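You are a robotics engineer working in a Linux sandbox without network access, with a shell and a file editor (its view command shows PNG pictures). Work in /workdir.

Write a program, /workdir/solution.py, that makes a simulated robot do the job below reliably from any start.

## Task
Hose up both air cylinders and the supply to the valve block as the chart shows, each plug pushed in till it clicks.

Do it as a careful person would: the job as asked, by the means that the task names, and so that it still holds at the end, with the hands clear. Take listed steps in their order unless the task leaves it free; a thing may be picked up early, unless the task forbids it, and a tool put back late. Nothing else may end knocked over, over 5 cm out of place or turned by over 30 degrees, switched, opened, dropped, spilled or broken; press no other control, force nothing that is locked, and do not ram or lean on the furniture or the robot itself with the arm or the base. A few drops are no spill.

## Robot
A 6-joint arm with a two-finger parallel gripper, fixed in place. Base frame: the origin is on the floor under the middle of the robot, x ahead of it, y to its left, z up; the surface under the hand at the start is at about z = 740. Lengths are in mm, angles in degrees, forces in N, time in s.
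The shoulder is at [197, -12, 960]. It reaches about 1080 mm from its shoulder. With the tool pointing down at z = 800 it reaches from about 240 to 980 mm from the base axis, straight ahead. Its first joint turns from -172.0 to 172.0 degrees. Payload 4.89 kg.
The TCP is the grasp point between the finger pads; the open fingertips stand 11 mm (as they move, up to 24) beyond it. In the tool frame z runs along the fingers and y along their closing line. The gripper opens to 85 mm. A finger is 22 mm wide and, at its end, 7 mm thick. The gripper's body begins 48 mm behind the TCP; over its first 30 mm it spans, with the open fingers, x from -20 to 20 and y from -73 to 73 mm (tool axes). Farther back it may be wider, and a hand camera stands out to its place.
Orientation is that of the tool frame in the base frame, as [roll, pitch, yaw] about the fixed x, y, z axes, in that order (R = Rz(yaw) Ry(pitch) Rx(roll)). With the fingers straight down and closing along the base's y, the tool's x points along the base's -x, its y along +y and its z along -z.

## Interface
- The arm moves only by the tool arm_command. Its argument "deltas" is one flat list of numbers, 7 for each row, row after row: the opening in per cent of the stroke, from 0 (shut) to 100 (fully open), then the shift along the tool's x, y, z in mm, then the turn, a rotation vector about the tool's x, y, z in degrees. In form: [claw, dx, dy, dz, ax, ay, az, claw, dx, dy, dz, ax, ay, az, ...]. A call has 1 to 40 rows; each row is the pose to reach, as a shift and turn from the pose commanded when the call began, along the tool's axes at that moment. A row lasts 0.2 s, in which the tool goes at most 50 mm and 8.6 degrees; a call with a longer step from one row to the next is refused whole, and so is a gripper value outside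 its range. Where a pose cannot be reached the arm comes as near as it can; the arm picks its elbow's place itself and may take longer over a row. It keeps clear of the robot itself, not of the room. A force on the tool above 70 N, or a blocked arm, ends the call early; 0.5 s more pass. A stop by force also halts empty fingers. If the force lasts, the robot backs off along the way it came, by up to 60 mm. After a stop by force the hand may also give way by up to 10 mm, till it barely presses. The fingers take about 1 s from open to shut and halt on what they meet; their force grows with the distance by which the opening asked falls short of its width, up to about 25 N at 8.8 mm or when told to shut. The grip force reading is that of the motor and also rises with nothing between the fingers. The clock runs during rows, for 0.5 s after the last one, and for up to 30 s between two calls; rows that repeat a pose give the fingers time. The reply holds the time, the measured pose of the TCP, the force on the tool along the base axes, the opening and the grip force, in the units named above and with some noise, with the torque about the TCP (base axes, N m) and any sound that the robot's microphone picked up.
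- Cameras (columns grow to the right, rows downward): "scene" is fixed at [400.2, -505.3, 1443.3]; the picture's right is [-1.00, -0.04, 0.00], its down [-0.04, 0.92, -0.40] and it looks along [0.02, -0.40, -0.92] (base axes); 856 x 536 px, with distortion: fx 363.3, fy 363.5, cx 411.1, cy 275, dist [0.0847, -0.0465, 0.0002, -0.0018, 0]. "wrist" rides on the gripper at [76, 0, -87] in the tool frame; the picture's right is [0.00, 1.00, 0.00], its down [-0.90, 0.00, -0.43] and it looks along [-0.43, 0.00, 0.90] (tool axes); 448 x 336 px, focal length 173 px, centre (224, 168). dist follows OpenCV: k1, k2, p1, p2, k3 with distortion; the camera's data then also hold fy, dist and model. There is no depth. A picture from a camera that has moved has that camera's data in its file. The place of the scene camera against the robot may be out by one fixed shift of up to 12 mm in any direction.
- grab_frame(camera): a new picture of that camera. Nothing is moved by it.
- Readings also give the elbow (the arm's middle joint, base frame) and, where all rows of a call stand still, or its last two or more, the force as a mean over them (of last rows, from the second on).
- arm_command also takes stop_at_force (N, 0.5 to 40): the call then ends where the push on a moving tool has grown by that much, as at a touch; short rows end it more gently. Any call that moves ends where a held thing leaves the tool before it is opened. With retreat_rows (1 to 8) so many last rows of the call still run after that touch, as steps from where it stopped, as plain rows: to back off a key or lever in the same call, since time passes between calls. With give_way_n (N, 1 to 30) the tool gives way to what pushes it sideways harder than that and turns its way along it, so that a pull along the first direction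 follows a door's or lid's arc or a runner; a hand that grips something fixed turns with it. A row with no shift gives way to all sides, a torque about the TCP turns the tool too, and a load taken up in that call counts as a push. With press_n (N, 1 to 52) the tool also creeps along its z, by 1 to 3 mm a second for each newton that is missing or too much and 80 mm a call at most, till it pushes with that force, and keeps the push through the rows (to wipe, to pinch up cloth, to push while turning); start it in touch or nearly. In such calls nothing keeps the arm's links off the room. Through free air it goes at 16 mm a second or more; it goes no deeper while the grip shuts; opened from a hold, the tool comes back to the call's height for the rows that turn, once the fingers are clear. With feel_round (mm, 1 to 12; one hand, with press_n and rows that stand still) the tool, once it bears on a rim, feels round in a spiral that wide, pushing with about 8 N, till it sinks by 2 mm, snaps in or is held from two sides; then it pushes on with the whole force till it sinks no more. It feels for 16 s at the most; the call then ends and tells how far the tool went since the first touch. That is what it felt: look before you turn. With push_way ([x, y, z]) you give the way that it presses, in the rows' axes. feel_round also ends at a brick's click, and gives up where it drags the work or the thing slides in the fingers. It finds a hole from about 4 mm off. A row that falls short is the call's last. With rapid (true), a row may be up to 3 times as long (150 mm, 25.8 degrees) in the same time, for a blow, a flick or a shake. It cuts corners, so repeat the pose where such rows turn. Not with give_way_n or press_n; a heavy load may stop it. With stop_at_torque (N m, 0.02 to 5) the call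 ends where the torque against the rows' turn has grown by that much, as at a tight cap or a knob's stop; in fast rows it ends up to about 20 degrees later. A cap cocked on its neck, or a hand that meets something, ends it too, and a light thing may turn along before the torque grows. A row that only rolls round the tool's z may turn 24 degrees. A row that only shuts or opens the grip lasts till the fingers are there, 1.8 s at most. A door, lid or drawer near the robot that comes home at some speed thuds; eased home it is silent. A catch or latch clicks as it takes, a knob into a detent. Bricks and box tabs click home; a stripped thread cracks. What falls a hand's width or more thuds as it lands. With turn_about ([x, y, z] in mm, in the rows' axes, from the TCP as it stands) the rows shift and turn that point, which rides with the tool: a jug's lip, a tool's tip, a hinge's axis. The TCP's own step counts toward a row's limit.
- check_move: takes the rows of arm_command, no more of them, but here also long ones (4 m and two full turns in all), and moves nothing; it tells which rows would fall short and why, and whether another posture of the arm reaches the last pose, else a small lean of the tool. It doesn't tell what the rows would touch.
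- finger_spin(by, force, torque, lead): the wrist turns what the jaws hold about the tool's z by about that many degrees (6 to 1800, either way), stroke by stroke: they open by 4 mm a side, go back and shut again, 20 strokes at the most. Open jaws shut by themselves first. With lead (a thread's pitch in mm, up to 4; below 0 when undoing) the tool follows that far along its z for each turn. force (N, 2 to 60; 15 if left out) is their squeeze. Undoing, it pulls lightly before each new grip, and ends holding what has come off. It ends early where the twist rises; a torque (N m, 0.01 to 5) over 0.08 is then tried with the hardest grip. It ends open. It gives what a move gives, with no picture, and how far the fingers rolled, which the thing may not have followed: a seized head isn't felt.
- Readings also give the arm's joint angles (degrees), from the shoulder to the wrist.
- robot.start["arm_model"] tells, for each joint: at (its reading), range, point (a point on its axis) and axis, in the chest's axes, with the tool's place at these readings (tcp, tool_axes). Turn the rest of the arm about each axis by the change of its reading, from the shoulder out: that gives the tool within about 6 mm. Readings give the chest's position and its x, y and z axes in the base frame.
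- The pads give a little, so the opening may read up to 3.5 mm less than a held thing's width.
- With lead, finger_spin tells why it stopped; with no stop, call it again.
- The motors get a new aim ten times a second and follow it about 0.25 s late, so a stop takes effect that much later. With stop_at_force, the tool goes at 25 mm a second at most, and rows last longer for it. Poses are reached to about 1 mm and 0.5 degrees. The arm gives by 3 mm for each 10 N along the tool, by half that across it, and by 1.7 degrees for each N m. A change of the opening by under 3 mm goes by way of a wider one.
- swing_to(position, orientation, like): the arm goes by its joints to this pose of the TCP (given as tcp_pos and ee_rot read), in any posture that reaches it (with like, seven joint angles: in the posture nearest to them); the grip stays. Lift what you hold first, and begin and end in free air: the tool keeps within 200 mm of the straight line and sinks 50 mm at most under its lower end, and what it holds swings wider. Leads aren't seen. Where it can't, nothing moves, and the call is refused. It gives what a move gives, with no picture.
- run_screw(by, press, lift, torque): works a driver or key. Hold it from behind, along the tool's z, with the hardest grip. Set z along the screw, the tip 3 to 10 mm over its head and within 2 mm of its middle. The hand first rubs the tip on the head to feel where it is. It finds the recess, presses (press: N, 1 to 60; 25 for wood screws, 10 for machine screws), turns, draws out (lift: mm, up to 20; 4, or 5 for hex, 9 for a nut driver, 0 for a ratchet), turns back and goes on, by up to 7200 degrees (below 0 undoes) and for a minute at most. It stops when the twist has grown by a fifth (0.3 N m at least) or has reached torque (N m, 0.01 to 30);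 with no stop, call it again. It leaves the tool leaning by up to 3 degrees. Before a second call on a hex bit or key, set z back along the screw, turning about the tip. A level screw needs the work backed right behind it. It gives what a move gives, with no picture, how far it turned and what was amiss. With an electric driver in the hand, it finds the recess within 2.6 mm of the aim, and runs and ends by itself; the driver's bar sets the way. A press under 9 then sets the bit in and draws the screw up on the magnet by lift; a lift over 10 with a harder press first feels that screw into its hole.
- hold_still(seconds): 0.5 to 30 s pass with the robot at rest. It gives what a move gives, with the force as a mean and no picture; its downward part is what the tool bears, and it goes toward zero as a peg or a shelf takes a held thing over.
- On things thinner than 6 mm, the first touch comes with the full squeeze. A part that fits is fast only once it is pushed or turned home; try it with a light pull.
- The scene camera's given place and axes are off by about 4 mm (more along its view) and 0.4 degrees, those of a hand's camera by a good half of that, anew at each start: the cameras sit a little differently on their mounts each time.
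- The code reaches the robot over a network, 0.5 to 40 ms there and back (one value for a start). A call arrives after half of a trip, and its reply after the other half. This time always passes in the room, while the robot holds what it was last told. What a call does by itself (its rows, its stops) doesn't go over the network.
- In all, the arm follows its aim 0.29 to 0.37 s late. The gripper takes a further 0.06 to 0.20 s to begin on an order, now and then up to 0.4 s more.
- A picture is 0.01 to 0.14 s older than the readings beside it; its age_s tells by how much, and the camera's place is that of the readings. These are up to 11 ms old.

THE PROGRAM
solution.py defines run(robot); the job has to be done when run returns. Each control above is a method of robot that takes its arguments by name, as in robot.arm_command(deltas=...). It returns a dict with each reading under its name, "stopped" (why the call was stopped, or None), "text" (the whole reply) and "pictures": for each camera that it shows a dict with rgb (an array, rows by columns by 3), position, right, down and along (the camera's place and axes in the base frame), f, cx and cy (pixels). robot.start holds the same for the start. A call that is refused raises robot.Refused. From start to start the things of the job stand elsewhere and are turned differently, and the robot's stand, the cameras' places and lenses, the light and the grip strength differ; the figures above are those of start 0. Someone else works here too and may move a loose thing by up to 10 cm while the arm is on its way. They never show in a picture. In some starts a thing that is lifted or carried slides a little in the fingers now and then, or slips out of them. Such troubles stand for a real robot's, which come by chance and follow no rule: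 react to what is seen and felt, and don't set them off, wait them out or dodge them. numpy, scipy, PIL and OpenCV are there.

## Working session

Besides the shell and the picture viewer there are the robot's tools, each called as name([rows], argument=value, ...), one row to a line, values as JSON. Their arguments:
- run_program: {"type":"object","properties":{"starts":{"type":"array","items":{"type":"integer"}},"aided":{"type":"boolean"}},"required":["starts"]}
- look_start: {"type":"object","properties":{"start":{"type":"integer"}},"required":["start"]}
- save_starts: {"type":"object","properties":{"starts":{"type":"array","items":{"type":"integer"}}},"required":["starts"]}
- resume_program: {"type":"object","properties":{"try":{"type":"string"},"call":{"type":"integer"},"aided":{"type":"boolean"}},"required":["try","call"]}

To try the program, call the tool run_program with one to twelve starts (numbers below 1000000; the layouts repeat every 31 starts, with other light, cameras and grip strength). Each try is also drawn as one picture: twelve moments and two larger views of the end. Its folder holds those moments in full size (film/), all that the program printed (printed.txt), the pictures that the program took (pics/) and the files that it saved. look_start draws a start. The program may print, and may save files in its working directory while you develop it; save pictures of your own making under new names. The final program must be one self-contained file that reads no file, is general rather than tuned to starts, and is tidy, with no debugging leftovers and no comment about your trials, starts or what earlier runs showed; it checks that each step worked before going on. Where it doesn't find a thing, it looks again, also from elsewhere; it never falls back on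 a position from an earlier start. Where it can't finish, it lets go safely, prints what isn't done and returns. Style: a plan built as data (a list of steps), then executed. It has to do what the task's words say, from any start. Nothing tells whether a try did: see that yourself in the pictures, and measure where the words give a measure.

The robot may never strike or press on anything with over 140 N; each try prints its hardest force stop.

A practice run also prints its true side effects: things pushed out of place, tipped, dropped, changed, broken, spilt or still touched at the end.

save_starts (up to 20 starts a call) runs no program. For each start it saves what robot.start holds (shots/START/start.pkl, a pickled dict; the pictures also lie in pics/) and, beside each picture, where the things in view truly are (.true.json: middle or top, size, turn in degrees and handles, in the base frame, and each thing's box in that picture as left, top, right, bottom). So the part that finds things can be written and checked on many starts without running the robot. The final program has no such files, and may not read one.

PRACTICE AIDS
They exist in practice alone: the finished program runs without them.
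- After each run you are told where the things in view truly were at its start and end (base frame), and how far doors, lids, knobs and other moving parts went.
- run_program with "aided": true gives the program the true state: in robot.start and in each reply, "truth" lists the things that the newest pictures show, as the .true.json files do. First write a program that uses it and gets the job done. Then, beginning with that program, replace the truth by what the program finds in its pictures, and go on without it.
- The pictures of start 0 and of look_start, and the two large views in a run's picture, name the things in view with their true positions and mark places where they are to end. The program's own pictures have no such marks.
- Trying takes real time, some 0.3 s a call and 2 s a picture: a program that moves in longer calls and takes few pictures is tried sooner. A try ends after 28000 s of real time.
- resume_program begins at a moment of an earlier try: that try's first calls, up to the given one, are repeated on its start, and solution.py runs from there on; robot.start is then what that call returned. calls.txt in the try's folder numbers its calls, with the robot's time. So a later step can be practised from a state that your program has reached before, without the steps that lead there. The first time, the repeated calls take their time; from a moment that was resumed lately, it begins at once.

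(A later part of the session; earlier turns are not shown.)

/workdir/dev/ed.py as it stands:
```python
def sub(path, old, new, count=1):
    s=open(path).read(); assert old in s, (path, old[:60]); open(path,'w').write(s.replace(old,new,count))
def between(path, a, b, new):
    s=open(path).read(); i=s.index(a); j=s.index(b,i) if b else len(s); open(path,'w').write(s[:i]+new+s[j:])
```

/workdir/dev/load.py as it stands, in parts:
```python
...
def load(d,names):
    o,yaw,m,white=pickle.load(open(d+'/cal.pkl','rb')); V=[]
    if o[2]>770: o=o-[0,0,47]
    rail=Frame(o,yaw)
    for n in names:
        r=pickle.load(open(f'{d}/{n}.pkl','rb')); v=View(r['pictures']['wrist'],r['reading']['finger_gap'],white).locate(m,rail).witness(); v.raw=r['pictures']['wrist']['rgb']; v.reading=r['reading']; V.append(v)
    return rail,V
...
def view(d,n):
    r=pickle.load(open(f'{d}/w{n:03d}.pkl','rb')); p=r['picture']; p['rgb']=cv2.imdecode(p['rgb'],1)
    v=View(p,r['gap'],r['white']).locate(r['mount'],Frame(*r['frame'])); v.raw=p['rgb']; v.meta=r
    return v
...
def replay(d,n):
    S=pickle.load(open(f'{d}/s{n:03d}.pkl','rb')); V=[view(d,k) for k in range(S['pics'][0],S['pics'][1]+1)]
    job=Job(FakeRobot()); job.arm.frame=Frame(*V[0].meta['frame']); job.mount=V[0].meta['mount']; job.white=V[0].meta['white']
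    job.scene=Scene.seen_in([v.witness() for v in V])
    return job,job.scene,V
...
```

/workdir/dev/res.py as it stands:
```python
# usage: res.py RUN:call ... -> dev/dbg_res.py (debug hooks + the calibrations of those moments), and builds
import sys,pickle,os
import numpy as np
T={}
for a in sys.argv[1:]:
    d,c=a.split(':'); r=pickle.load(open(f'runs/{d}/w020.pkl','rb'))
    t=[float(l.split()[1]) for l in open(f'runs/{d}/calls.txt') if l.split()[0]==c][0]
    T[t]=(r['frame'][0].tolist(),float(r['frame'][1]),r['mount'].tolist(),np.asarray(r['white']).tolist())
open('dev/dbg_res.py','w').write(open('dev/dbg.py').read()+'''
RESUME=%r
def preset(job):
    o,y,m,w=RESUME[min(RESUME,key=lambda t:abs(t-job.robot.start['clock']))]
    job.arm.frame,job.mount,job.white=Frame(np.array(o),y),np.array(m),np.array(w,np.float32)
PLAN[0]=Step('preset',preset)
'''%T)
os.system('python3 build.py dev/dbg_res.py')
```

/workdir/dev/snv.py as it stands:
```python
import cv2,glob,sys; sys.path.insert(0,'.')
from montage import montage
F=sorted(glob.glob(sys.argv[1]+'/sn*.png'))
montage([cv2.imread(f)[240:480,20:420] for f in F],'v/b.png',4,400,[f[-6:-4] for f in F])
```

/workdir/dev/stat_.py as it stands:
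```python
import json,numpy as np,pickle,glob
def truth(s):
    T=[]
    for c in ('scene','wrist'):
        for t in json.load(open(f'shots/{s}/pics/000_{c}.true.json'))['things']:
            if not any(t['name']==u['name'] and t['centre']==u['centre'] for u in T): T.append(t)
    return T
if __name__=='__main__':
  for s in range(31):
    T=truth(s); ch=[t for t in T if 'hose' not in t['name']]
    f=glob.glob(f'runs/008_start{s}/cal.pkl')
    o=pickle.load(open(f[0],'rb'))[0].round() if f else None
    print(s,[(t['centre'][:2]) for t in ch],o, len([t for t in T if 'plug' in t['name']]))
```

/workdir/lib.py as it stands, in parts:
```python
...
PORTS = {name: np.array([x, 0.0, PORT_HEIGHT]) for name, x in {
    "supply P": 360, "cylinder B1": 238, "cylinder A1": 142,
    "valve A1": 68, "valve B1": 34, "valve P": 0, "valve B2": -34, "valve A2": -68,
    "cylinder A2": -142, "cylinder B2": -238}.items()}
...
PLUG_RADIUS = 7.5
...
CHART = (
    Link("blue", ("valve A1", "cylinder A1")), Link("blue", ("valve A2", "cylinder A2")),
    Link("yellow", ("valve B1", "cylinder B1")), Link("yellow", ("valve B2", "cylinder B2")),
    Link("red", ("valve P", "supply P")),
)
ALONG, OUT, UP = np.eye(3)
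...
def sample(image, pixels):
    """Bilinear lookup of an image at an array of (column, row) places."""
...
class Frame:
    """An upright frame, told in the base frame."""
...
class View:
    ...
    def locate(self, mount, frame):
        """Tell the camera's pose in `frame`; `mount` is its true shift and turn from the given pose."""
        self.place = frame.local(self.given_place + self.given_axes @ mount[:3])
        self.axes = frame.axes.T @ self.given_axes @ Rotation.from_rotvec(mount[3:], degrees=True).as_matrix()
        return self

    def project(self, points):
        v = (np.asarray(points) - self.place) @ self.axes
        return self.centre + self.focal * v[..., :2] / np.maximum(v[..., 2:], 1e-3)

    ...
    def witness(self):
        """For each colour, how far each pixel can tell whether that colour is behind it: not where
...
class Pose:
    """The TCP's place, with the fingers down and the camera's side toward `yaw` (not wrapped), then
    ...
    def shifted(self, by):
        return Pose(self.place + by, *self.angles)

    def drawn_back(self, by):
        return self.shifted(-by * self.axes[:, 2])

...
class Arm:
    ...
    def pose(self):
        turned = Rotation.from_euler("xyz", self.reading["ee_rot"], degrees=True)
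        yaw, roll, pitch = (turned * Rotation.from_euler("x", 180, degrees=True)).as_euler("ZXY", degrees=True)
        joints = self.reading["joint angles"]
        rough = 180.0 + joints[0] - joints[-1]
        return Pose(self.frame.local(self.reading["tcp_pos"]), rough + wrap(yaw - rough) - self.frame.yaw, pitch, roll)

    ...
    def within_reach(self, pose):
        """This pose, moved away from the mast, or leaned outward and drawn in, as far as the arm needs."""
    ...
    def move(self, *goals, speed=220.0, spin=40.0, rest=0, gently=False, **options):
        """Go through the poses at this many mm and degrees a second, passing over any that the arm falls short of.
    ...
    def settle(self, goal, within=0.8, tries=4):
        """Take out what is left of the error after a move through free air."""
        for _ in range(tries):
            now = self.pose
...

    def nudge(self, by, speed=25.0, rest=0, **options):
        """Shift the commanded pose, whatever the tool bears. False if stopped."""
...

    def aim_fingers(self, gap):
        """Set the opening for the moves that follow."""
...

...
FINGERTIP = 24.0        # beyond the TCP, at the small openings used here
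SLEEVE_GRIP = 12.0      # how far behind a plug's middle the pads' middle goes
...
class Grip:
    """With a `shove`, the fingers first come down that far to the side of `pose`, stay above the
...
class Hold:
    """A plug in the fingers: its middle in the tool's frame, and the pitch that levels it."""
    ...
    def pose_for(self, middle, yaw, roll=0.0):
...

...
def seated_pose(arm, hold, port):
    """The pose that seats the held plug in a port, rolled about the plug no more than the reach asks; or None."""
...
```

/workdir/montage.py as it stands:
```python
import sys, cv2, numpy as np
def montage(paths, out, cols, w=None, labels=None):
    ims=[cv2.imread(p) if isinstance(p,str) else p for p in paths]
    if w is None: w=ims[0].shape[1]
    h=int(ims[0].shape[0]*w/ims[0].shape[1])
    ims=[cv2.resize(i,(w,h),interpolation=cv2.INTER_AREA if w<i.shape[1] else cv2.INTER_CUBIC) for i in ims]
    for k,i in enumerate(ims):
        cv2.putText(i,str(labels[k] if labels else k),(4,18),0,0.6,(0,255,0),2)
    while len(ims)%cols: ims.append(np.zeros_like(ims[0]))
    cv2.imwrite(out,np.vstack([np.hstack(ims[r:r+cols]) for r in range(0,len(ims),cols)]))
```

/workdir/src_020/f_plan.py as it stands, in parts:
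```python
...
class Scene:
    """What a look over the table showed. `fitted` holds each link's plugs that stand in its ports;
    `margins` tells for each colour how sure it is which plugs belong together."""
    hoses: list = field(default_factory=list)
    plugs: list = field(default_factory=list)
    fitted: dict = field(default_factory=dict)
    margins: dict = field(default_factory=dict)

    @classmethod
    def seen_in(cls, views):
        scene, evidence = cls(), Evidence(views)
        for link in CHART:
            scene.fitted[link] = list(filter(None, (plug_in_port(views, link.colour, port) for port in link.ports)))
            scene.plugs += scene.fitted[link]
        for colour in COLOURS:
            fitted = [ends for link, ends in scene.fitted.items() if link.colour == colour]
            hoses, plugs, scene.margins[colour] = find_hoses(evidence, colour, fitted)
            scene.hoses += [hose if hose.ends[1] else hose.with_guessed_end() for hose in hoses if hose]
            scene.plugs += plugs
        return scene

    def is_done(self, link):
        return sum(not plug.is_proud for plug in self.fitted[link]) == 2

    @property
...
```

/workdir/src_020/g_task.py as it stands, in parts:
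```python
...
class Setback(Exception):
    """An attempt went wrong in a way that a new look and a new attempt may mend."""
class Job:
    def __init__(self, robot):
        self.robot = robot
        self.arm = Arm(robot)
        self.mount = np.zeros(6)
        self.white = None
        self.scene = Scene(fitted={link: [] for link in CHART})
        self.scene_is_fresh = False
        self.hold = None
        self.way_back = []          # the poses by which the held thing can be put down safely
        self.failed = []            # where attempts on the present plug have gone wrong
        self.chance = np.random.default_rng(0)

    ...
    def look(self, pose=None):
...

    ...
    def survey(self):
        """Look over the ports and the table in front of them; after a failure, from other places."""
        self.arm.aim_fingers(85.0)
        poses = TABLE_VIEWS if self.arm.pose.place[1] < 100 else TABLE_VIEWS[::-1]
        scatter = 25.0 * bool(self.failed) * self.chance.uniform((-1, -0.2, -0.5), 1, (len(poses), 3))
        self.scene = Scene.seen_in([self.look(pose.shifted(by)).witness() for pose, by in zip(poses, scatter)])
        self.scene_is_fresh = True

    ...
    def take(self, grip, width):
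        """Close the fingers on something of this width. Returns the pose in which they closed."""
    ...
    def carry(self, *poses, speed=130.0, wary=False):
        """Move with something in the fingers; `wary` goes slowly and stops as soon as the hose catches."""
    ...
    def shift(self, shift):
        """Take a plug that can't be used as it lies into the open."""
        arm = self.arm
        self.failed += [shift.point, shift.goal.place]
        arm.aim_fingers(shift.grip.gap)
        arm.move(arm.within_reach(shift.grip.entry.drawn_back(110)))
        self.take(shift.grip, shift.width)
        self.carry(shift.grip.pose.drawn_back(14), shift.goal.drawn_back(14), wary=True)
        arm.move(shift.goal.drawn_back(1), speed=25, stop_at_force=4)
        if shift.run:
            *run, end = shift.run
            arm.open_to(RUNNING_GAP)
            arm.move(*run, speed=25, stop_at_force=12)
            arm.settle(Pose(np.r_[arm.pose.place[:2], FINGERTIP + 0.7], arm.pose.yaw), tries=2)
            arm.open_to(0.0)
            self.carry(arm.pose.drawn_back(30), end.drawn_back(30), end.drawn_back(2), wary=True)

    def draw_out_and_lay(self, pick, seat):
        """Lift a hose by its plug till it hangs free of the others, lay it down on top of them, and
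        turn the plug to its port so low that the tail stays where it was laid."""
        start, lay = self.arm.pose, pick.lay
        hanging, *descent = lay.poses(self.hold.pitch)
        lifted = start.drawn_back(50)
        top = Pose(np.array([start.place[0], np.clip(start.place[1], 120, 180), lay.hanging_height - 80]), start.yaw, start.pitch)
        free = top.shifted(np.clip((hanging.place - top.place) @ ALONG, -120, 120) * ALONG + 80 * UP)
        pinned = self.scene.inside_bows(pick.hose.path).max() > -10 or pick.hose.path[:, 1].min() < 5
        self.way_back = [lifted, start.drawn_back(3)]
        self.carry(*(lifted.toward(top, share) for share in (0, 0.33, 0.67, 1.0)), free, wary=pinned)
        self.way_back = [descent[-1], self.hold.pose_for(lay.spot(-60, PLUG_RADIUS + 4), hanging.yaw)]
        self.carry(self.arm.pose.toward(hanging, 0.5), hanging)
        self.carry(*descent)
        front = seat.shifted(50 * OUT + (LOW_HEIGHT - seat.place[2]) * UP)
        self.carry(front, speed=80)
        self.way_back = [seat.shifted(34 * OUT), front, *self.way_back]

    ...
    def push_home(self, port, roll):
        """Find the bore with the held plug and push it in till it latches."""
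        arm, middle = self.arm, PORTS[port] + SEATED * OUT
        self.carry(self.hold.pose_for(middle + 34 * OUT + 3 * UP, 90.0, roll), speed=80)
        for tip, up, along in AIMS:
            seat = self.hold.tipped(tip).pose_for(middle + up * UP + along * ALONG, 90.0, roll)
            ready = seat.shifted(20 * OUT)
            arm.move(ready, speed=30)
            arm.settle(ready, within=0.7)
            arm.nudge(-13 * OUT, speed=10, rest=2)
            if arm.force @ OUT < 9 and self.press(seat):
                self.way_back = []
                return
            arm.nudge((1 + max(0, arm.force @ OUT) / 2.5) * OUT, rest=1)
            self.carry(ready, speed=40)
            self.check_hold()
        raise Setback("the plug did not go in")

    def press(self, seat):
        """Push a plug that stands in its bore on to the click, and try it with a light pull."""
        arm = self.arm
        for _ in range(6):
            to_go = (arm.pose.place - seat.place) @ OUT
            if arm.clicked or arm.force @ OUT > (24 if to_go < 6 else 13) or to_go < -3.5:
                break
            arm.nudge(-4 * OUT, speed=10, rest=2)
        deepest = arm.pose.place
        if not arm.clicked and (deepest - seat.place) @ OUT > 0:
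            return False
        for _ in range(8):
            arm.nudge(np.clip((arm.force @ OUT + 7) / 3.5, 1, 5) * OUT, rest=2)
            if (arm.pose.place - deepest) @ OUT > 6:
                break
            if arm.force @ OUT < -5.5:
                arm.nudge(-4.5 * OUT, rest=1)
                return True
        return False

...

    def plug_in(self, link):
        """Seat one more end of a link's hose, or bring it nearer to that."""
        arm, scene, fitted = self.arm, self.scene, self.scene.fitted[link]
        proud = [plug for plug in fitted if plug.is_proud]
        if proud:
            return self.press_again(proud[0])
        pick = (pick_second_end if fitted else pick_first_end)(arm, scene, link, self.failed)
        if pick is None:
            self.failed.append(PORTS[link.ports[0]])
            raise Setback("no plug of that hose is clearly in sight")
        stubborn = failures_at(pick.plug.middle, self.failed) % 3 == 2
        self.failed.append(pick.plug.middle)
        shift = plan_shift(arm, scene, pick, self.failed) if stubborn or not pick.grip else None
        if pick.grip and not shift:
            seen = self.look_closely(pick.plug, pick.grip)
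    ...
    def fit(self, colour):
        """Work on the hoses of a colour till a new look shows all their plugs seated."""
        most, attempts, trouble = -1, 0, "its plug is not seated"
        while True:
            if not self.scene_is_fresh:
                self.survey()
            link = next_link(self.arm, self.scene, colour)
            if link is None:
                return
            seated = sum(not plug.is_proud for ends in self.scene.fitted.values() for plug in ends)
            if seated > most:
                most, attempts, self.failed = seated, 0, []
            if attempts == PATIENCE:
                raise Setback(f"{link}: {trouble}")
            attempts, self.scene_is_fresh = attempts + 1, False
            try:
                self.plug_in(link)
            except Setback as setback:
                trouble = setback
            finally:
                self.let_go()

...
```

resume_program(try="020_start171", call=222)

```text
start 171: the program ran to its end; ended at 530 s after 62 calls; force stops 0; side effects: none; picture: runs/022_start171/film.png
truly, at the start (base frame, mm): red air hose middle [479.0, -445.0, 745.0]; red hose plug middle [788.0, -502.0, 747.0], turned -8.0 degrees; red hose plug middle [170.0, -392.0, 747.0], turned 9.0 degrees; yellow air hose middle [502.0, -464.0, 744.0]; yellow hose plug middle [727.0, -418.0, 747.0], turned 4.0 degrees; yellow hose plug middle [276.0, -506.0, 747.0], turned 3.0 degrees; yellow air hose middle [314.0, -543.0, 744.0]; yellow hose plug middle [539.0, -589.0, 747.0], turned -7.0 degrees; yellow hose plug middle [88.0, -497.0, 747.0], turned -9.0 degrees; blue air hose middle [501.0, -601.0, 744.0]; blue hose plug middle [661.0, -603.0, 747.0], turned -1.0 degrees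; blue hose plug middle [341.0, -600.0, 747.0], turned 0.0 degrees; blue air hose middle [267.0, -456.0, 744.0]; blue hose plug middle [427.0, -458.0, 747.0], turned -1.0 degrees; blue hose plug middle [107.0, -455.0, 747.0], turned 0.0 degrees
truly, at the end (base frame, mm): red air hose middle [478.0, -447.0, 745.0]; red hose plug middle [788.0, -502.0, 748.0], turned -87.0 degrees; red hose plug middle [169.0, -392.0, 748.0], turned 76.0 degrees; yellow air hose middle [501.0, -463.0, 744.0]; yellow hose plug middle [727.0, -418.0, 748.0], turned -45.0 degrees; yellow hose plug middle [275.0, -506.0, 748.0], turned 21.0 degrees; yellow air hose middle [292.0, -464.0, 759.0]; yellow hose plug middle [505.0, -413.0, 748.0], turned -85.0 degrees; yellow hose plug middle [162.0, -618.0, 787.0], turned 131.0 degrees; blue air hose middle [507.0, -530.0, 779.0]; blue hose plug middle [468.0, -618.0, 787.0], turned -128.0 degrees; blue hose plug middle [542.0, -617.0, 787.0], turned 29.0 degrees; blue air hose middle [297.0, -530.0, 780.0]; blue hose plug middle [332.0, -617.0, 787.0], turned 28.0 degrees; blue hose plug middle [258.0, -618.0, 787.0], turned 115.0 degrees; hose chart middle [370.0, -917.0, 873.0], turned -175.0 degrees
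```

```bash
cd /workdir && python3 dev/snv.py runs/022_start171
```

```text
(no output)
```

View /workdir/v/b.png

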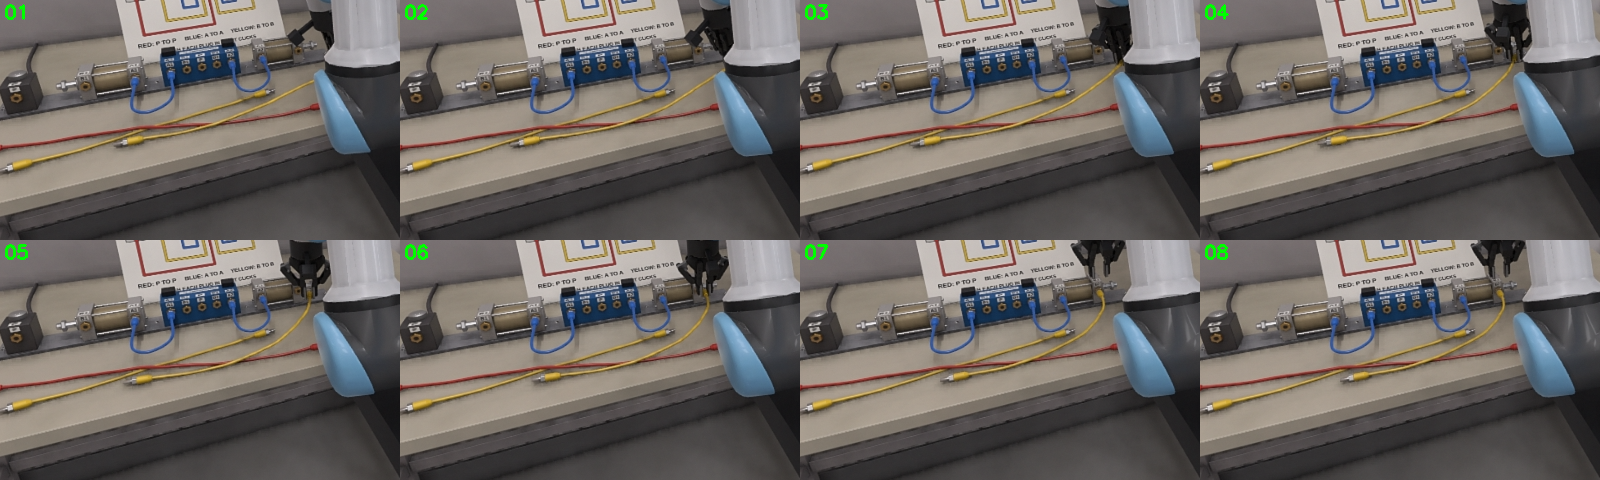

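```bash
cd /workdir && cat > /tmp/e.py <<'E'
import sys; sys.path.insert(0,'dev')
from ed import *
G,F='src/g_task.py','src/f_plan.py'
sub(G,'        self.carry(front, speed=80)\n','        self.carry(front, speed=16)\n')
sub(G,'turn the plug to its port so low that the tail','turn the plug to its port so low and so slowly that the tail')
sub(G,'''            arm.settle(Pose(np.r_[arm.pose.place[:2], FINGERTIP + 0.7], arm.pose.yaw), tries=2)
''','''            arm.move(Pose(np.r_[arm.pose.place[:2], FINGERTIP + 0.7], arm.pose.yaw), speed=10, stop_at_force=3)
''')
sub(G,'''            self.carry(arm.pose.drawn_back(30), end.drawn_back(30), end.drawn_back(2), wary=True)
''','''            self.carry(arm.pose.drawn_back(30), speed=30)
            self.carry(end.drawn_back(30), wary=True)
            arm.move(end.drawn_back(2), speed=25, stop_at_force=4)
''')
sub(F,'''its ports;
    `margins` tells''','''its ports, and
    `unlatched` those of them that stand proud or aren't known to have latched.
    `margins` tells''')
sub(F,'''    margins: dict = field(default_factory=dict)

    @classmethod
    def seen_in(cls, views):''','''    unlatched: list = field(default_factory=list)
    margins: dict = field(default_factory=dict)

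    @classmethod
    def seen_in(cls, views, latched):''')
sub(F,'''            scene.plugs += scene.fitted[link]
''','''            scene.plugs += scene.fitted[link]
        scene.unlatched = [plug for plug in scene.plugs if plug.is_proud or plug.port not in latched]
''')
sub(F,'''    def is_done(self, link):
        return sum(not plug.is_proud for plug in self.fitted[link]) == 2
''','''    def seated_ends(self, link):
        return sum(plug not in self.unlatched for plug in self.fitted[link])

    def is_done(self, link):
        return self.seated_ends(link) == 2
''')
sub(G,'''        self.hold = None
        self.way_back = [] ''','''        self.latched = set()        # the ports in which a plug clicked or was pressed home again, and held a pull
        self.hold = None
        self.way_back = [] ''')
sub(G,'for pose, by in zip(poses, scatter)])','for pose, by in zip(poses, scatter)], self.latched)')
sub(G,'''        self.scene = Scene.seen_in([self.look(pose.shifted(by)).witness() for pose, by in zip(poses, scatter)], self.latched)
''','''        views = [self.look(pose.shifted(by)).witness() for pose, by in zip(poses, scatter)]
        self.scene = Scene.seen_in(views, self.latched)
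''')
sub(G,'and self.press(seat):','and self.press(port, seat):')
between(G,'    def press(self, seat):','    def plug_in(','''    def press(self, port, seat):
        """Push a plug that stands in its bore on to the click, and try it with a light pull. True if it holds."""
        arm = self.arm
        self.latched.discard(port)
        for _ in range(6):
            to_go = (arm.pose.place - seat.place) @ OUT
            if arm.clicked or arm.force @ OUT > (24 if to_go < 6 else 13) or to_go < -3.5:
                break
            arm.nudge(-4 * OUT, speed=10, rest=2)
        deepest, clicked = arm.pose.place, arm.clicked
        if not clicked and (deepest - seat.place) @ OUT > 0:
            return False
        for _ in range(8):
            arm.nudge(np.clip((arm.force @ OUT + 7) / 3.5, 1, 5) * OUT, rest=2)
            if (arm.pose.place - deepest) @ OUT > 6:
                break
            if arm.force @ OUT < -5.5:
                arm.nudge(-4.5 * OUT, rest=1)
                if clicked:
                    self.latched.add(port)
                return True
        return False

    def press_again(self, plug):
        """Seat a plug that stands in its port, with a fresh and square grip."""
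        hold = Hold(plug.colour, np.array([-SLEEVE_GRIP, 0.0, 16.5]), 0.0)
        seat = seated_pose(self.arm, hold, plug.port)
        grip = Grip(hold.pose_for(plug.middle, 90.0, seat.roll), 26.0, 0.0, np.zeros(3))
        self.arm.aim_fingers(grip.gap)
        self.arm.move(self.arm.within_reach(grip.pose.drawn_back(80)))
        self.take(grip, 2 * PLUG_RADIUS)
        if not self.press(plug.port, seat):
            raise Setback("the plug did not latch")
        self.latched.add(plug.port)

''')
sub(G,'''        proud = [plug for plug in fitted if plug.is_proud]
        if proud:
            return self.press_again(proud[0])
''','''        for plug in fitted:
            if plug in scene.unlatched:
                return self.press_again(plug)
''')
sub(G,'seated = sum(not plug.is_proud for ends in self.scene.fitted.values() for plug in ends)','seated = sum(map(self.scene.seated_ends, CHART))')
sub('dev/load.py','Scene.seen_in([v.witness() for v in V])','Scene.seen_in([v.witness() for v in V],set(PORTS))')
sub('dev/res.py','def preset(job):\n','def preset(job):\n    job.latched=set(PORTS)\n')
E
python3 /tmp/e.py; python3 build.py dev/dbg.py; python3 dev/t6.py 020_start171:70 020_start171:83
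```

```text
020_start171:70 the yellow hose from valve B2 to cylinder B2 Pick(Plug(yellow [-312.8  129.9    7.3] y347 r-0.0 s0.98) cylinder B2 Grip(Pose[-297.8  126.4   26.2][-12.9  10.    0. ] gap 39 cost 20 shove 0) lane 210) t 7.5 0.4
020_start171:83 the yellow hose from valve B2 to cylinder B2 Pick(Plug(yellow [-239.   300.1 -170. ] y0 r0.0 s0.00) valve B2 None lane None) t 5.0 0.0
      Shift(Grip(Pose[-239.7  273.8   33. ][ 94. -10.   0.] gap 30 cost 20 shove 0) w6 to Pose[-115.2  230.9   25.7][40.4  0.   0. ] run Pose[ 16.8 251.6  25.7][-0.  0.  0.]) t 0.6
```

run_program(starts=[175,176,177,178,179,180,181,182,183,184,185,165])

```text
start 175: the program ran to its end; ended at 996 s after 521 calls; force stops 0; side effects: none; picture: runs/023_start175/film.png
truly, at the start (base frame, mm): red air hose middle [482.0, -401.0, 743.0]; red hose plug middle [792.0, -453.0, 747.0], turned -8.0 degrees; red hose plug middle [171.0, -348.0, 747.0], turned -8.0 degrees; yellow air hose middle [632.0, -376.0, 744.0]; yellow hose plug middle [861.0, -394.0, 747.0], turned -2.0 degrees; yellow hose plug middle [403.0, -357.0, 747.0], turned -3.0 degrees; yellow air hose middle [408.0, -538.0, 744.0]; yellow hose plug middle [638.0, -533.0, 747.0], turned 4.0 degrees; yellow hose plug middle [178.0, -543.0, 747.0], turned 2.0 degrees; blue air hose middle [780.0, -483.0, 744.0]; blue hose plug middle [939.0, -501.0, 747.0], turned -7.0 degrees; blue hose plug middle [621.0, -466.0, 747.0], turned -6.0 degrees; blue air hose middle [376.0, -481.0, 744.0]; blue hose plug middle [532.0, -519.0, 747.0], turned -15.0 degrees; blue hose plug middle [221.0, -443.0, 747.0], turned -14.0 degrees
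truly, at the end (base frame, mm): red air hose middle [734.0, -429.0, 760.0]; red hose plug middle [550.0, -568.0, 787.0], turned -172.0 degrees; red hose plug middle [910.0, -568.0, 787.0], turned 179.0 degrees; yellow air hose middle [687.0, -455.0, 764.0]; yellow hose plug middle [788.0, -568.0, 787.0], turned -159.0 degrees; yellow hose plug middle [584.0, -567.0, 787.0], turned 170.0 degrees; yellow air hose middle [414.0, -455.0, 766.0]; yellow hose plug middle [516.0, -568.0, 787.0], turned -176.0 degrees; yellow hose plug middle [312.0, -568.0, 787.0], turned 14.0 degrees; blue air hose middle [657.0, -479.0, 779.0]; blue hose plug middle [692.0, -568.0, 787.0], turned 163.0 degrees; blue hose plug middle [618.0, -567.0, 787.0], turned 10.0 degrees; blue air hose middle [447.0, -480.0, 780.0]; blue hose plug middle [482.0, -568.0, 787.0], turned 167.0 degrees; blue hose plug middle [408.0, -568.0, 787.0], turned 166.0 degrees
All five hoses are plugged in at both ends.
wall 1123 cpu 101 pics 150

start 176: the program ran to its end; ended at 1127 s after 593 calls; force stops 0; side effects: none; picture: runs/023_start176/film.png
truly, at the start (base frame, mm): red air hose middle [407.0, -371.0, 743.0]; red hose plug middle [721.0, -383.0, 747.0], turned 0.0 degrees; red hose plug middle [92.0, -359.0, 747.0], turned 0.0 degrees; yellow air hose middle [661.0, -358.0, 744.0]; yellow hose plug middle [889.0, -389.0, 747.0], turned -4.0 degrees; yellow hose plug middle [433.0, -328.0, 747.0], turned -5.0 degrees; yellow air hose middle [390.0, -438.0, 744.0]; yellow hose plug middle [613.0, -496.0, 747.0], turned -11.0 degrees; yellow hose plug middle [168.0, -380.0, 747.0], turned -12.0 degrees; blue air hose middle [691.0, -445.0, 744.0]; blue hose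 plug middle [849.0, -464.0, 747.0], turned -7.0 degrees; blue hose plug middle [532.0, -426.0, 747.0], turned -7.0 degrees; blue air hose middle [247.0, -512.0, 744.0]; blue hose plug middle [404.0, -482.0, 747.0], turned 11.0 degrees; blue hose plug middle [90.0, -543.0, 747.0], turned 10.0 degrees
truly, at the end (base frame, mm): red air hose middle [681.0, -379.0, 761.0]; red hose plug middle [500.0, -518.0, 787.0], turned -158.0 degrees; red hose plug middle [860.0, -518.0, 787.0], turned -180.0 degrees; yellow air hose middle [364.0, -405.0, 767.0]; yellow hose plug middle [466.0, -518.0, 787.0], turned -148.0 degrees; yellow hose plug middle [262.0, -518.0, 787.0], turned 0.0 degrees; yellow air hose middle [636.0, -405.0, 765.0]; yellow hose plug middle [534.0, -518.0, 787.0], turned -8.0 degrees; yellow hose plug middle [738.0, -518.0, 787.0], turned 9.0 degrees; blue air hose middle [394.0, -429.0, 779.0]; blue hose plug middle [432.0, -517.0, 787.0], turned -77.0 degrees; blue hose plug middle [358.0, -517.0, 787.0], turned 1.0 degrees; blue air hose middle [607.0, -429.0, 778.0]; blue hose plug middle [642.0, -518.0, 787.0], turned -34.0 degrees; blue hose plug middle [568.0, -517.0, 787.0], turned 14.0 degrees
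All five hoses are plugged in at both ends.
wall 1281 cpu 123 pics 176 ['b:it slipped out of the fi', 'r:it slipped out of the fi']

start 177: the program ran to its end; ended at 1005 s after 544 calls; force stops 0; side effects: none; picture: runs/023_start177/film.png
truly, at the start (base frame, mm): red air hose middle [592.0, -325.0, 745.0]; red hose plug middle [902.0, -280.0, 747.0], turned 0.0 degrees; red hose plug middle [288.0, -403.0, 748.0], turned 36.0 degrees; yellow air hose middle [648.0, -342.0, 744.0]; yellow hose plug middle [875.0, -361.0, 747.0], turned 2.0 degrees; yellow hose plug middle [443.0, -256.0, 747.0], turned -54.0 degrees; yellow air hose middle [390.0, -387.0, 746.0]; yellow hose plug middle [618.0, -420.0, 747.0], turned 84.0 degrees; yellow hose plug middle [166.0, -337.0, 747.0], turned -109.0 degrees; blue air hose middle [682.0, -432.0, 744.0]; blue hose plug middle [842.0, -440.0, 747.0], turned -6.0 degrees; blue hose plug middle [523.0, -422.0, 747.0], turned -8.0 degrees; blue air hose middle [221.0, -445.0, 744.0]; blue hose plug middle [373.0, -495.0, 747.0], turned -19.0 degrees; blue hose plug middle [69.0, -394.0, 747.0], turned -19.0 degrees
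truly, at the end (base frame, mm): red air hose middle [631.0, -377.0, 760.0]; red hose plug middle [810.0, -517.0, 787.0], turned -152.0 degrees; red hose plug middle [450.0, -518.0, 787.0], turned 172.0 degrees; yellow air hose middle [586.0, -405.0, 765.0]; yellow hose plug middle [688.0, -518.0, 787.0], turned -93.0 degrees; yellow hose plug middle [484.0, -518.0, 787.0], turned 170.0 degrees; yellow air hose middle [314.0, -405.0, 770.0]; yellow hose plug middle [416.0, -517.0, 787.0], turned 1.0 degrees; yellow hose plug middle [212.0, -518.0, 787.0], turned 0.0 degrees; blue air hose middle [345.0, -429.0, 779.0]; blue hose plug middle [382.0, -518.0, 787.0], turned -148.0 degrees; blue hose plug middle [308.0, -517.0, 787.0], turned 166.0 degrees; blue air hose middle [554.0, -429.0, 781.0]; blue hose plug middle [518.0, -517.0, 787.0], turned 13.0 degrees; blue hose plug middle [592.0, -517.0, 787.0], turned 165.0 degrees
All five hoses are plugged in at both ends.
wall 1178 cpu 103 pics 152

start 178: the program ran to its end; ended at 1289 s after 708 calls; force stops 0; side effects: none; picture: runs/023_start178/film.png
truly, at the start (base frame, mm): red air hose middle [466.0, -280.0, 743.0]; red hose plug middle [781.0, -284.0, 747.0], turned 1.0 degrees; red hose plug middle [151.0, -275.0, 747.0], turned 1.0 degrees; yellow air hose middle [657.0, -334.0, 744.0]; yellow hose plug middle [887.0, -344.0, 747.0], turned 1.0 degrees; yellow hose plug middle [427.0, -324.0, 747.0], turned 0.0 degrees; yellow air hose middle [348.0, -466.0, 749.0]; yellow hose plug middle [478.0, -645.0, 748.0], turned 26.0 degrees; yellow hose plug middle [154.0, -357.0, 747.0], turned -108.0 degrees; blue air hose middle [726.0, -373.0, 744.0]; blue hose plug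 middle [886.0, -383.0, 747.0], turned -4.0 degrees; blue hose plug middle [567.0, -356.0, 747.0], turned -11.0 degrees; blue air hose middle [436.0, -471.0, 744.0]; blue hose plug middle [596.0, -472.0, 747.0], turned -2.0 degrees; blue hose plug middle [276.0, -471.0, 747.0], turned -3.0 degrees
truly, at the end (base frame, mm): red air hose middle [733.0, -378.0, 761.0]; red hose plug middle [910.0, -517.0, 787.0], turned -2.0 degrees; red hose plug middle [550.0, -518.0, 787.0], turned 3.0 degrees; yellow air hose middle [686.0, -405.0, 765.0]; yellow hose plug middle [788.0, -518.0, 787.0], turned -148.0 degrees; yellow hose plug middle [584.0, -518.0, 786.0], turned 167.0 degrees; yellow air hose middle [414.0, -406.0, 765.0]; yellow hose plug middle [516.0, -518.0, 787.0], turned -2.0 degrees; yellow hose plug middle [312.0, -518.0, 787.0], turned 0.0 degrees; blue air hose middle [444.0, -429.0, 780.0]; blue hose plug middle [482.0, -518.0, 787.0], turned -37.0 degrees; blue hose plug middle [408.0, -518.0, 787.0], turned -151.0 degrees; blue air hose middle [658.0, -430.0, 778.0]; blue hose plug middle [692.0, -518.0, 787.0], turned -170.0 degrees; blue hose plug middle [618.0, -518.0, 787.0], turned 18.0 degrees
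All five hoses are plugged in at both ends.
wall 1442 cpu 186 pics 216 ['shift', 'shift', 'shift', 'shift', 'shift', 'y:the hose is caught', 'y:something is in the fing']

start 179: the program ran to its end; ended at 1063 s after 571 calls; force stops 0; side effects: none; picture: runs/023_start179/film.png
truly, at the start (base frame, mm): red air hose middle [465.0, -432.0, 743.0]; red hose plug middle [773.0, -487.0, 747.0], turned 3.0 degrees; red hose plug middle [157.0, -374.0, 747.0], turned 5.0 degrees; yellow air hose middle [598.0, -414.0, 745.0]; yellow hose plug middle [827.0, -403.0, 747.0], turned 6.0 degrees; yellow hose plug middle [374.0, -459.0, 748.0], turned -161.0 degrees; yellow air hose middle [425.0, -480.0, 744.0]; yellow hose plug middle [655.0, -492.0, 747.0], turned -1.0 degrees; yellow hose plug middle [195.0, -468.0, 747.0], turned 1.0 degrees; blue air hose middle [741.0, -533.0, 744.0]; blue hose plug middle [901.0, -517.0, 747.0], turned 5.0 degrees; blue hose plug middle [582.0, -549.0, 747.0], turned 5.0 degrees; blue air hose middle [266.0, -586.0, 744.0]; blue hose plug middle [424.0, -565.0, 747.0], turned 7.0 degrees; blue hose plug middle [107.0, -607.0, 747.0], turned 7.0 degrees
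truly, at the end (base frame, mm): red air hose middle [683.0, -479.0, 760.0]; red hose plug middle [860.0, -618.0, 787.0], turned -2.0 degrees; red hose plug middle [500.0, -618.0, 787.0], turned 28.0 degrees; yellow air hose middle [635.0, -505.0, 765.0]; yellow hose plug middle [738.0, -618.0, 787.0], turned -13.0 degrees; yellow hose plug middle [534.0, -618.0, 787.0], turned 63.0 degrees; yellow air hose middle [364.0, -505.0, 766.0]; yellow hose plug middle [466.0, -617.0, 787.0], turned -174.0 degrees; yellow hose plug middle [262.0, -618.0, 787.0], turned 29.0 degrees; blue air hose middle [605.0, -529.0, 779.0]; blue hose plug middle [568.0, -618.0, 787.0], turned 0.0 degrees; blue hose plug middle [642.0, -617.0, 787.0], turned 8.0 degrees; blue air hose middle [395.0, -529.0, 778.0]; blue hose plug middle [358.0, -617.0, 787.0], turned -8.0 degrees; blue hose plug middle [432.0, -617.0, 787.0], turned 55.0 degrees
All five hoses are plugged in at both ends.
wall 1251 cpu 125 pics 163 ['b:something is in the fing']

start 180: the program ran to its end; ended at 986 s after 508 calls; force stops 0; side effects: none; picture: runs/023_start180/film.png
truly, at the start (base frame, mm): red air hose middle [411.0, -395.0, 744.0]; red hose plug middle [720.0, -380.0, 747.0], turned -20.0 degrees; red hose plug middle [101.0, -406.0, 747.0], turned -15.0 degrees; yellow air hose middle [662.0, -425.0, 744.0]; yellow hose plug middle [884.0, -366.0, 747.0], turned 17.0 degrees; yellow hose plug middle [439.0, -484.0, 747.0], turned 16.0 degrees; yellow air hose middle [397.0, -355.0, 748.0]; yellow hose plug middle [625.0, -373.0, 748.0], turned -104.0 degrees; yellow hose plug middle [169.0, -372.0, 748.0], turned 102.0 degrees; blue air hose middle [735.0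, -481.0, 744.0]; blue hose plug middle [895.0, -482.0, 747.0], turned 23.0 degrees; blue hose plug middle [575.0, -480.0, 747.0], turned -44.0 degrees; blue air hose middle [398.0, -376.0, 747.0]; blue hose plug middle [548.0, -431.0, 748.0], turned 155.0 degrees; blue hose plug middle [242.0, -344.0, 748.0], turned 53.0 degrees
truly, at the end (base frame, mm): red air hose middle [681.0, -378.0, 761.0]; red hose plug middle [500.0, -518.0, 787.0], turned 178.0 degrees; red hose plug middle [860.0, -518.0, 787.0], turned 177.0 degrees; yellow air hose middle [638.0, -405.0, 767.0]; yellow hose plug middle [738.0, -518.0, 787.0], turned -9.0 degrees; yellow hose plug middle [534.0, -518.0, 787.0], turned -180.0 degrees; yellow air hose middle [364.0, -404.0, 767.0]; yellow hose plug middle [466.0, -518.0, 787.0], turned -180.0 degrees; yellow hose plug middle [262.0, -518.0, 787.0], turned 180.0 degrees; blue air hose middle [394.0, -429.0, 780.0]; blue hose plug middle [432.0, -517.0, 787.0], turned 0.0 degrees; blue hose plug middle [358.0, -518.0, 787.0], turned 176.0 degrees; blue air hose middle [605.0, -430.0, 778.0]; blue hose plug middle [642.0, -517.0, 787.0], turned -7.0 degrees; blue hose plug middle [568.0, -518.0, 787.0], turned 150.0 degrees
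All five hoses are plugged in at both ends.
wall 1185 cpu 107 pics 148

start 181: the program ran to its end; ended at 1107 s after 557 calls; force stops 0; side effects: none; picture: runs/023_start181/film.png
truly, at the start (base frame, mm): red air hose middle [701.0, -303.0, 743.0]; red hose plug middle [388.0, -340.0, 747.0], turned 9.0 degrees; yellow air hose middle [621.0, -428.0, 746.0]; yellow hose plug middle [844.0, -372.0, 747.0], turned 16.0 degrees; yellow hose plug middle [395.0, -470.0, 747.0], turned 5.0 degrees; yellow air hose middle [610.0, -434.0, 744.0]; yellow hose plug middle [837.0, -471.0, 747.0], turned 0.0 degrees; yellow hose plug middle [385.0, -385.0, 747.0], turned -7.0 degrees; blue air hose middle [746.0, -430.0, 746.0]; blue hose plug middle [904.0, -407.0, 747.0], turned 7.0 degrees; blue hose plug middle [588.0, -457.0, 748.0], turned -169.0 degrees; blue air hose middle [398.0, -487.0, 744.0]; blue hose plug middle [558.0, -485.0, 747.0], turned 0.0 degrees; blue hose plug middle [238.0, -489.0, 747.0], turned 1.0 degrees
truly, at the end (base frame, mm): red air hose middle [782.0, -378.0, 761.0]; red hose plug middle [600.0, -517.0, 786.0], turned -174.0 degrees; red hose plug middle [960.0, -517.0, 787.0], turned 179.0 degrees; yellow air hose middle [736.0, -405.0, 767.0]; yellow hose plug middle [838.0, -517.0, 787.0], turned -2.0 degrees; yellow hose plug middle [634.0, -517.0, 787.0], turned -175.0 degrees; yellow air hose middle [465.0, -405.0, 766.0]; yellow hose plug middle [362.0, -518.0, 787.0], turned -2.0 degrees; yellow hose plug middle [566.0, -518.0, 787.0], turned 156.0 degrees; blue air hose middle [705.0, -429.0, 779.0]; blue hose plug middle [742.0, -518.0, 787.0], turned -93.0 degrees; blue hose plug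 middle [668.0, -517.0, 787.0], turned 176.0 degrees; blue air hose middle [494.0, -429.0, 780.0]; blue hose plug middle [458.0, -518.0, 787.0], turned 14.0 degrees; blue hose plug middle [532.0, -517.0, 787.0], turned 146.0 degrees
All five hoses are plugged in at both ends.
wall 1212 cpu 142 pics 168 ['shift', 'b:something is in the fing']

start 182: the program ran to its end; ended at 993 s after 527 calls; force stops 0; side effects: none; picture: runs/023_start182/film.png
truly, at the start (base frame, mm): red air hose middle [640.0, -307.0, 743.0]; red hose plug middle [953.0, -279.0, 747.0], turned 7.0 degrees; red hose plug middle [326.0, -335.0, 747.0], turned 7.0 degrees; yellow air hose middle [656.0, -343.0, 744.0]; yellow hose plug middle [886.0, -339.0, 747.0], turned 3.0 degrees; yellow hose plug middle [426.0, -347.0, 747.0], turned 3.0 degrees; yellow air hose middle [479.0, -454.0, 744.0]; yellow hose plug middle [704.0, -408.0, 747.0], turned 9.0 degrees; yellow hose plug middle [253.0, -499.0, 747.0], turned 10.0 degrees; blue air hose middle [816.0, -471.0, 744.0]; blue hose plug middle [968.0, -422.0, 747.0], turned 18.0 degrees; blue hose plug middle [663.0, -519.0, 747.0], turned 17.0 degrees; blue air hose middle [349.0, -395.0, 744.0]; blue hose plug middle [507.0, -423.0, 747.0], turned -11.0 degrees; blue hose plug middle [192.0, -366.0, 747.0], turned -11.0 degrees
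truly, at the end (base frame, mm): red air hose middle [732.0, -378.0, 760.0]; red hose plug middle [550.0, -518.0, 787.0], turned -155.0 degrees; red hose plug middle [910.0, -517.0, 787.0], turned 179.0 degrees; yellow air hose middle [686.0, -405.0, 766.0]; yellow hose plug middle [788.0, -517.0, 787.0], turned -144.0 degrees; yellow hose plug middle [584.0, -518.0, 787.0], turned 156.0 degrees; yellow air hose middle [414.0, -405.0, 765.0]; yellow hose plug middle [516.0, -517.0, 787.0], turned -177.0 degrees; yellow hose plug middle [312.0, -518.0, 787.0], turned 42.0 degrees; blue air hose middle [445.0, -429.0, 779.0]; blue hose plug middle [482.0, -517.0, 787.0], turned -1.0 degrees; blue hose plug middle [408.0, -518.0, 787.0], turned 143.0 degrees; blue air hose middle [655.0, -430.0, 779.0]; blue hose plug middle [692.0, -518.0, 787.0], turned -36.0 degrees; blue hose plug middle [618.0, -517.0, 787.0], turned 171.0 degrees
All five hoses are plugged in at both ends.
wall 1145 cpu 111 pics 156 ['shift']

start 183: the program ran to its end; ended at 962 s after 538 calls; force stops 0; side effects: none; picture: runs/023_start183/film.png
truly, at the start (base frame, mm): red air hose middle [442.0, -340.0, 743.0]; red hose plug middle [756.0, -325.0, 747.0], turned 5.0 degrees; red hose plug middle [127.0, -356.0, 747.0], turned 3.0 degrees; yellow air hose middle [502.0, -480.0, 744.0]; yellow hose plug middle [722.0, -414.0, 747.0], turned 16.0 degrees; yellow hose plug middle [280.0, -542.0, 747.0], turned 10.0 degrees; yellow air hose middle [395.0, -425.0, 744.0]; yellow hose plug middle [622.0, -410.0, 747.0], turned 21.0 degrees; yellow hose plug middle [169.0, -392.0, 747.0], turned -11.0 degrees; blue air hose middle [701.0, -477.0, 744.0];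 blue hose plug middle [852.0, -425.0, 747.0], turned 19.0 degrees; blue hose plug middle [550.0, -529.0, 747.0], turned 18.0 degrees; blue air hose middle [166.0, -530.0, 744.0]; blue hose plug middle [316.0, -477.0, 747.0], turned 27.0 degrees; blue hose plug middle [10.0, -564.0, 747.0], turned 5.0 degrees
truly, at the end (base frame, mm): red air hose middle [632.0, -428.0, 761.0]; red hose plug middle [810.0, -568.0, 787.0], turned -2.0 degrees; red hose plug middle [450.0, -568.0, 787.0], turned 48.0 degrees; yellow air hose middle [586.0, -456.0, 765.0]; yellow hose plug middle [688.0, -568.0, 787.0], turned -129.0 degrees; yellow hose plug middle [484.0, -568.0, 787.0], turned 174.0 degrees; yellow air hose middle [314.0, -455.0, 765.0]; yellow hose plug middle [416.0, -568.0, 787.0], turned -163.0 degrees; yellow hose plug middle [212.0, -568.0, 787.0], turned 59.0 degrees; blue air hose middle [557.0, -480.0, 779.0]; blue hose plug middle [518.0, -568.0, 787.0], turned -144.0 degrees; blue hose plug middle [592.0, -568.0, 787.0], turned 15.0 degrees; blue air hose middle [347.0, -480.0, 779.0]; blue hose plug middle [308.0, -568.0, 787.0], turned -134.0 degrees; blue hose plug middle [382.0, -568.0, 787.0], turned 1.0 degrees
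All five hoses are plugged in at both ends.
wall 1062 cpu 116 pics 159 ['b:something is in the fing']

start 184: the program ran to its end; ended at 995 s after 528 calls; force stops 0; side effects: none; picture: runs/023_start184/film.png
truly, at the start (base frame, mm): red air hose middle [529.0, -505.0, 748.0]; red hose plug middle [833.0, -428.0, 747.0], turned 15.0 degrees; red hose plug middle [222.0, -566.0, 748.0], turned 180.0 degrees; yellow air hose middle [562.0, -499.0, 744.0]; yellow hose plug middle [791.0, -526.0, 747.0], turned 1.0 degrees; yellow hose plug middle [334.0, -472.0, 747.0], turned -4.0 degrees; yellow air hose middle [282.0, -598.0, 744.0]; yellow hose plug middle [510.0, -582.0, 747.0], turned -10.0 degrees; yellow hose plug middle [55.0, -636.0, 747.0], turned 6.0 degrees; blue air hose middle [711.0, -638.0, 744.0]; blue hose plug middle [871.0, -635.0, 747.0], turned 0.0 degrees; blue hose plug middle [551.0, -640.0, 747.0], turned 0.0 degrees; blue air hose middle [286.0, -544.0, 746.0]; blue hose plug middle [432.0, -609.0, 748.0], turned 155.0 degrees; blue hose plug middle [136.0, -488.0, 747.0], turned -17.0 degrees
truly, at the end (base frame, mm): red air hose middle [632.0, -529.0, 761.0]; red hose plug middle [810.0, -668.0, 787.0], turned -1.0 degrees; red hose plug middle [450.0, -668.0, 787.0], turned 1.0 degrees; yellow air hose middle [587.0, -555.0, 766.0]; yellow hose plug middle [688.0, -668.0, 787.0], turned -2.0 degrees; yellow hose plug middle [484.0, -668.0, 787.0], turned 131.0 degrees; yellow air hose middle [314.0, -555.0, 766.0]; yellow hose plug middle [416.0, -668.0, 787.0], turned -171.0 degrees; yellow hose plug middle [212.0, -668.0, 787.0], turned 37.0 degrees; blue air hose middle [555.0, -580.0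, 779.0]; blue hose plug middle [518.0, -668.0, 787.0], turned 0.0 degrees; blue hose plug middle [592.0, -668.0, 787.0], turned 3.0 degrees; blue air hose middle [344.0, -580.0, 779.0]; blue hose plug middle [308.0, -668.0, 787.0], turned -5.0 degrees; blue hose plug middle [382.0, -668.0, 787.0], turned 33.0 degrees
All five hoses are plugged in at both ends.
wall 1186 cpu 116 pics 158 ['shift']

start 185: the program ran to its end; ended at 1033 s after 554 calls; force stops 0; side effects: none; picture: runs/023_start185/film.png
truly, at the start (base frame, mm): red air hose middle [492.0, -396.0, 743.0]; red hose plug middle [806.0, -365.0, 747.0], turned 7.0 degrees; red hose plug middle [179.0, -426.0, 747.0], turned 7.0 degrees; yellow air hose middle [555.0, -540.0, 744.0]; yellow hose plug middle [779.0, -487.0, 747.0], turned 16.0 degrees; yellow hose plug middle [331.0, -591.0, 747.0], turned 15.0 degrees; yellow air hose middle [426.0, -484.0, 748.0]; yellow hose plug middle [610.0, -354.0, 748.0], turned -137.0 degrees; yellow hose plug middle [211.0, -551.0, 747.0], turned -38.0 degrees; blue air hose middle [746.0, -577.0, 744.0]; blue hose plug middle [904.0, -554.0, 747.0], turned 8.0 degrees; blue hose plug middle [588.0, -600.0, 747.0], turned 8.0 degrees; blue air hose middle [290.0, -549.0, 744.0]; blue hose plug middle [438.0, -488.0, 747.0], turned 24.0 degrees; blue hose plug middle [136.0, -592.0, 747.0], turned 13.0 degrees
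truly, at the end (base frame, mm): red air hose middle [682.0, -479.0, 760.0]; red hose plug middle [860.0, -618.0, 787.0], turned -1.0 degrees; red hose plug middle [500.0, -618.0, 787.0], turned 7.0 degrees; yellow air hose middle [364.0, -505.0, 764.0]; yellow hose plug middle [262.0, -618.0, 787.0], turned -96.0 degrees; yellow hose plug middle [466.0, -617.0, 787.0], turned 53.0 degrees; yellow air hose middle [636.0, -505.0, 768.0]; yellow hose plug middle [534.0, -618.0, 787.0], turned 5.0 degrees; yellow hose plug middle [738.0, -617.0, 787.0], turned -179.0 degrees; blue air hose middle [394.0, -529.0, 779.0]; blue hose plug middle [432.0, -618.0, 787.0], turned -7.0 degrees; blue hose plug middle [358.0, -618.0, 787.0], turned 4.0 degrees; blue air hose middle [607.0, -529.0, 779.0]; blue hose plug middle [642.0, -617.0, 787.0], turned -179.0 degrees; blue hose plug middle [568.0, -618.0, 787.0], turned 138.0 degrees
All five hoses are plugged in at both ends.
wall 1173 cpu 115 pics 160 ['b:something is in the fing']

start 165: the program ran to its end; ended at 1023 s after 564 calls; force stops 0; side effects: none; picture: runs/023_start165/film.png
truly, at the start (base frame, mm): red air hose middle [507.0, -353.0, 743.0]; red hose plug middle [820.0, -392.0, 747.0], turned -5.0 degrees; red hose plug middle [194.0, -314.0, 747.0], turned -5.0 degrees; yellow air hose middle [464.0, -520.0, 744.0]; yellow hose plug middle [694.0, -524.0, 747.0], turned -1.0 degrees; yellow hose plug middle [235.0, -511.0, 747.0], turned 2.0 degrees; yellow air hose middle [293.0, -438.0, 744.0]; yellow hose plug middle [523.0, -447.0, 747.0], turned 4.0 degrees; yellow hose plug middle [64.0, -430.0, 747.0], turned 1.0 degrees; blue air hose middle [638.0, -482.0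, 744.0]; blue hose plug middle [797.0, -461.0, 747.0], turned 11.0 degrees; blue hose plug middle [479.0, -488.0, 747.0], turned -5.0 degrees; blue air hose middle [161.0, -483.0, 744.0]; blue hose plug middle [320.0, -496.0, 747.0], turned -6.0 degrees; blue hose plug middle [1.0, -469.0, 747.0], turned -4.0 degrees
truly, at the end (base frame, mm): red air hose middle [582.0, -428.0, 761.0]; red hose plug middle [760.0, -568.0, 787.0], turned -88.0 degrees; red hose plug middle [400.0, -568.0, 787.0], turned 179.0 degrees; yellow air hose middle [264.0, -455.0, 765.0]; yellow hose plug middle [162.0, -568.0, 787.0], turned -41.0 degrees; yellow hose plug middle [366.0, -568.0, 787.0], turned 54.0 degrees; yellow air hose middle [536.0, -456.0, 764.0]; yellow hose plug middle [638.0, -568.0, 787.0], turned -172.0 degrees; yellow hose plug middle [434.0, -568.0, 787.0], turned -55.0 degrees; blue air hose middle [297.0, -480.0, 779.0]; blue hose plug middle [332.0, -568.0, 787.0], turned -76.0 degrees; blue hose plug middle [258.0, -568.0, 787.0], turned 45.0 degrees; blue air hose middle [507.0, -479.0, 780.0]; blue hose plug middle [542.0, -567.0, 787.0], turned 147.0 degrees; blue hose plug middle [468.0, -568.0, 787.0], turned 66.0 degrees; hose chart middle [380.0, -776.0, 873.0], turned 180.0 degrees
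All five hoses are plugged in at both ends.
wall 1123 cpu 120 pics 171 ['b:something is in the fing', 'b:something is in the fing']
```

```bash
cd /workdir; cp -r src src_023; cat > dev/labels.py <<'E'
from load import *
import re,os
runs={}
for d in sorted(glob.glob('runs/0[12]*_start*')):
    if os.path.exists(d+'/w150.pkl') or d[5:8] in('012',): runs[int(re.search(r'start(\d+)',d).group(1))%31]=d
print(len(runs),sorted(set(range(31))-set(runs)))
def strip(v,x0,x1,z0,z1,y,k):
    X,Z=np.meshgrid(np.arange(x0,x1,-1/k),np.arange(z1,z0,-1/k))
    return sample(np.ascontiguousarray(v.raw[...,::-1]),v.project(np.dstack([X,np.full_like(X,y),Z])))
ims=[];L=[]
for l,d in sorted(runs.items()):
    m=view(d,20).meta
    V={n:view(d,n).locate(m['mount'],Frame(*m['frame'])) for n in (2,6,7,8)}
    parts=[strip(V[8],382,338,56,78,-7,2.2),strip(V[7],254,222,56,78,-7,2.2),strip(V[7],158,126,56,78,-7,2.2),strip(V[6],88,-88,56,78,-7,2.2),strip(V[2],-126,-158,56,78,-7,2.2),strip(V[2],-222,-254,56,78,-7,2.2)]
    im=np.hstack(parts); im=np.hstack([np.zeros((im.shape[0],40,3),np.uint8),im]); ims.append(im); L.append(l)
montage(ims,'v/b.png',2,800,L)
E
python3 dev/labels.py
```

```text
30 [25]
```

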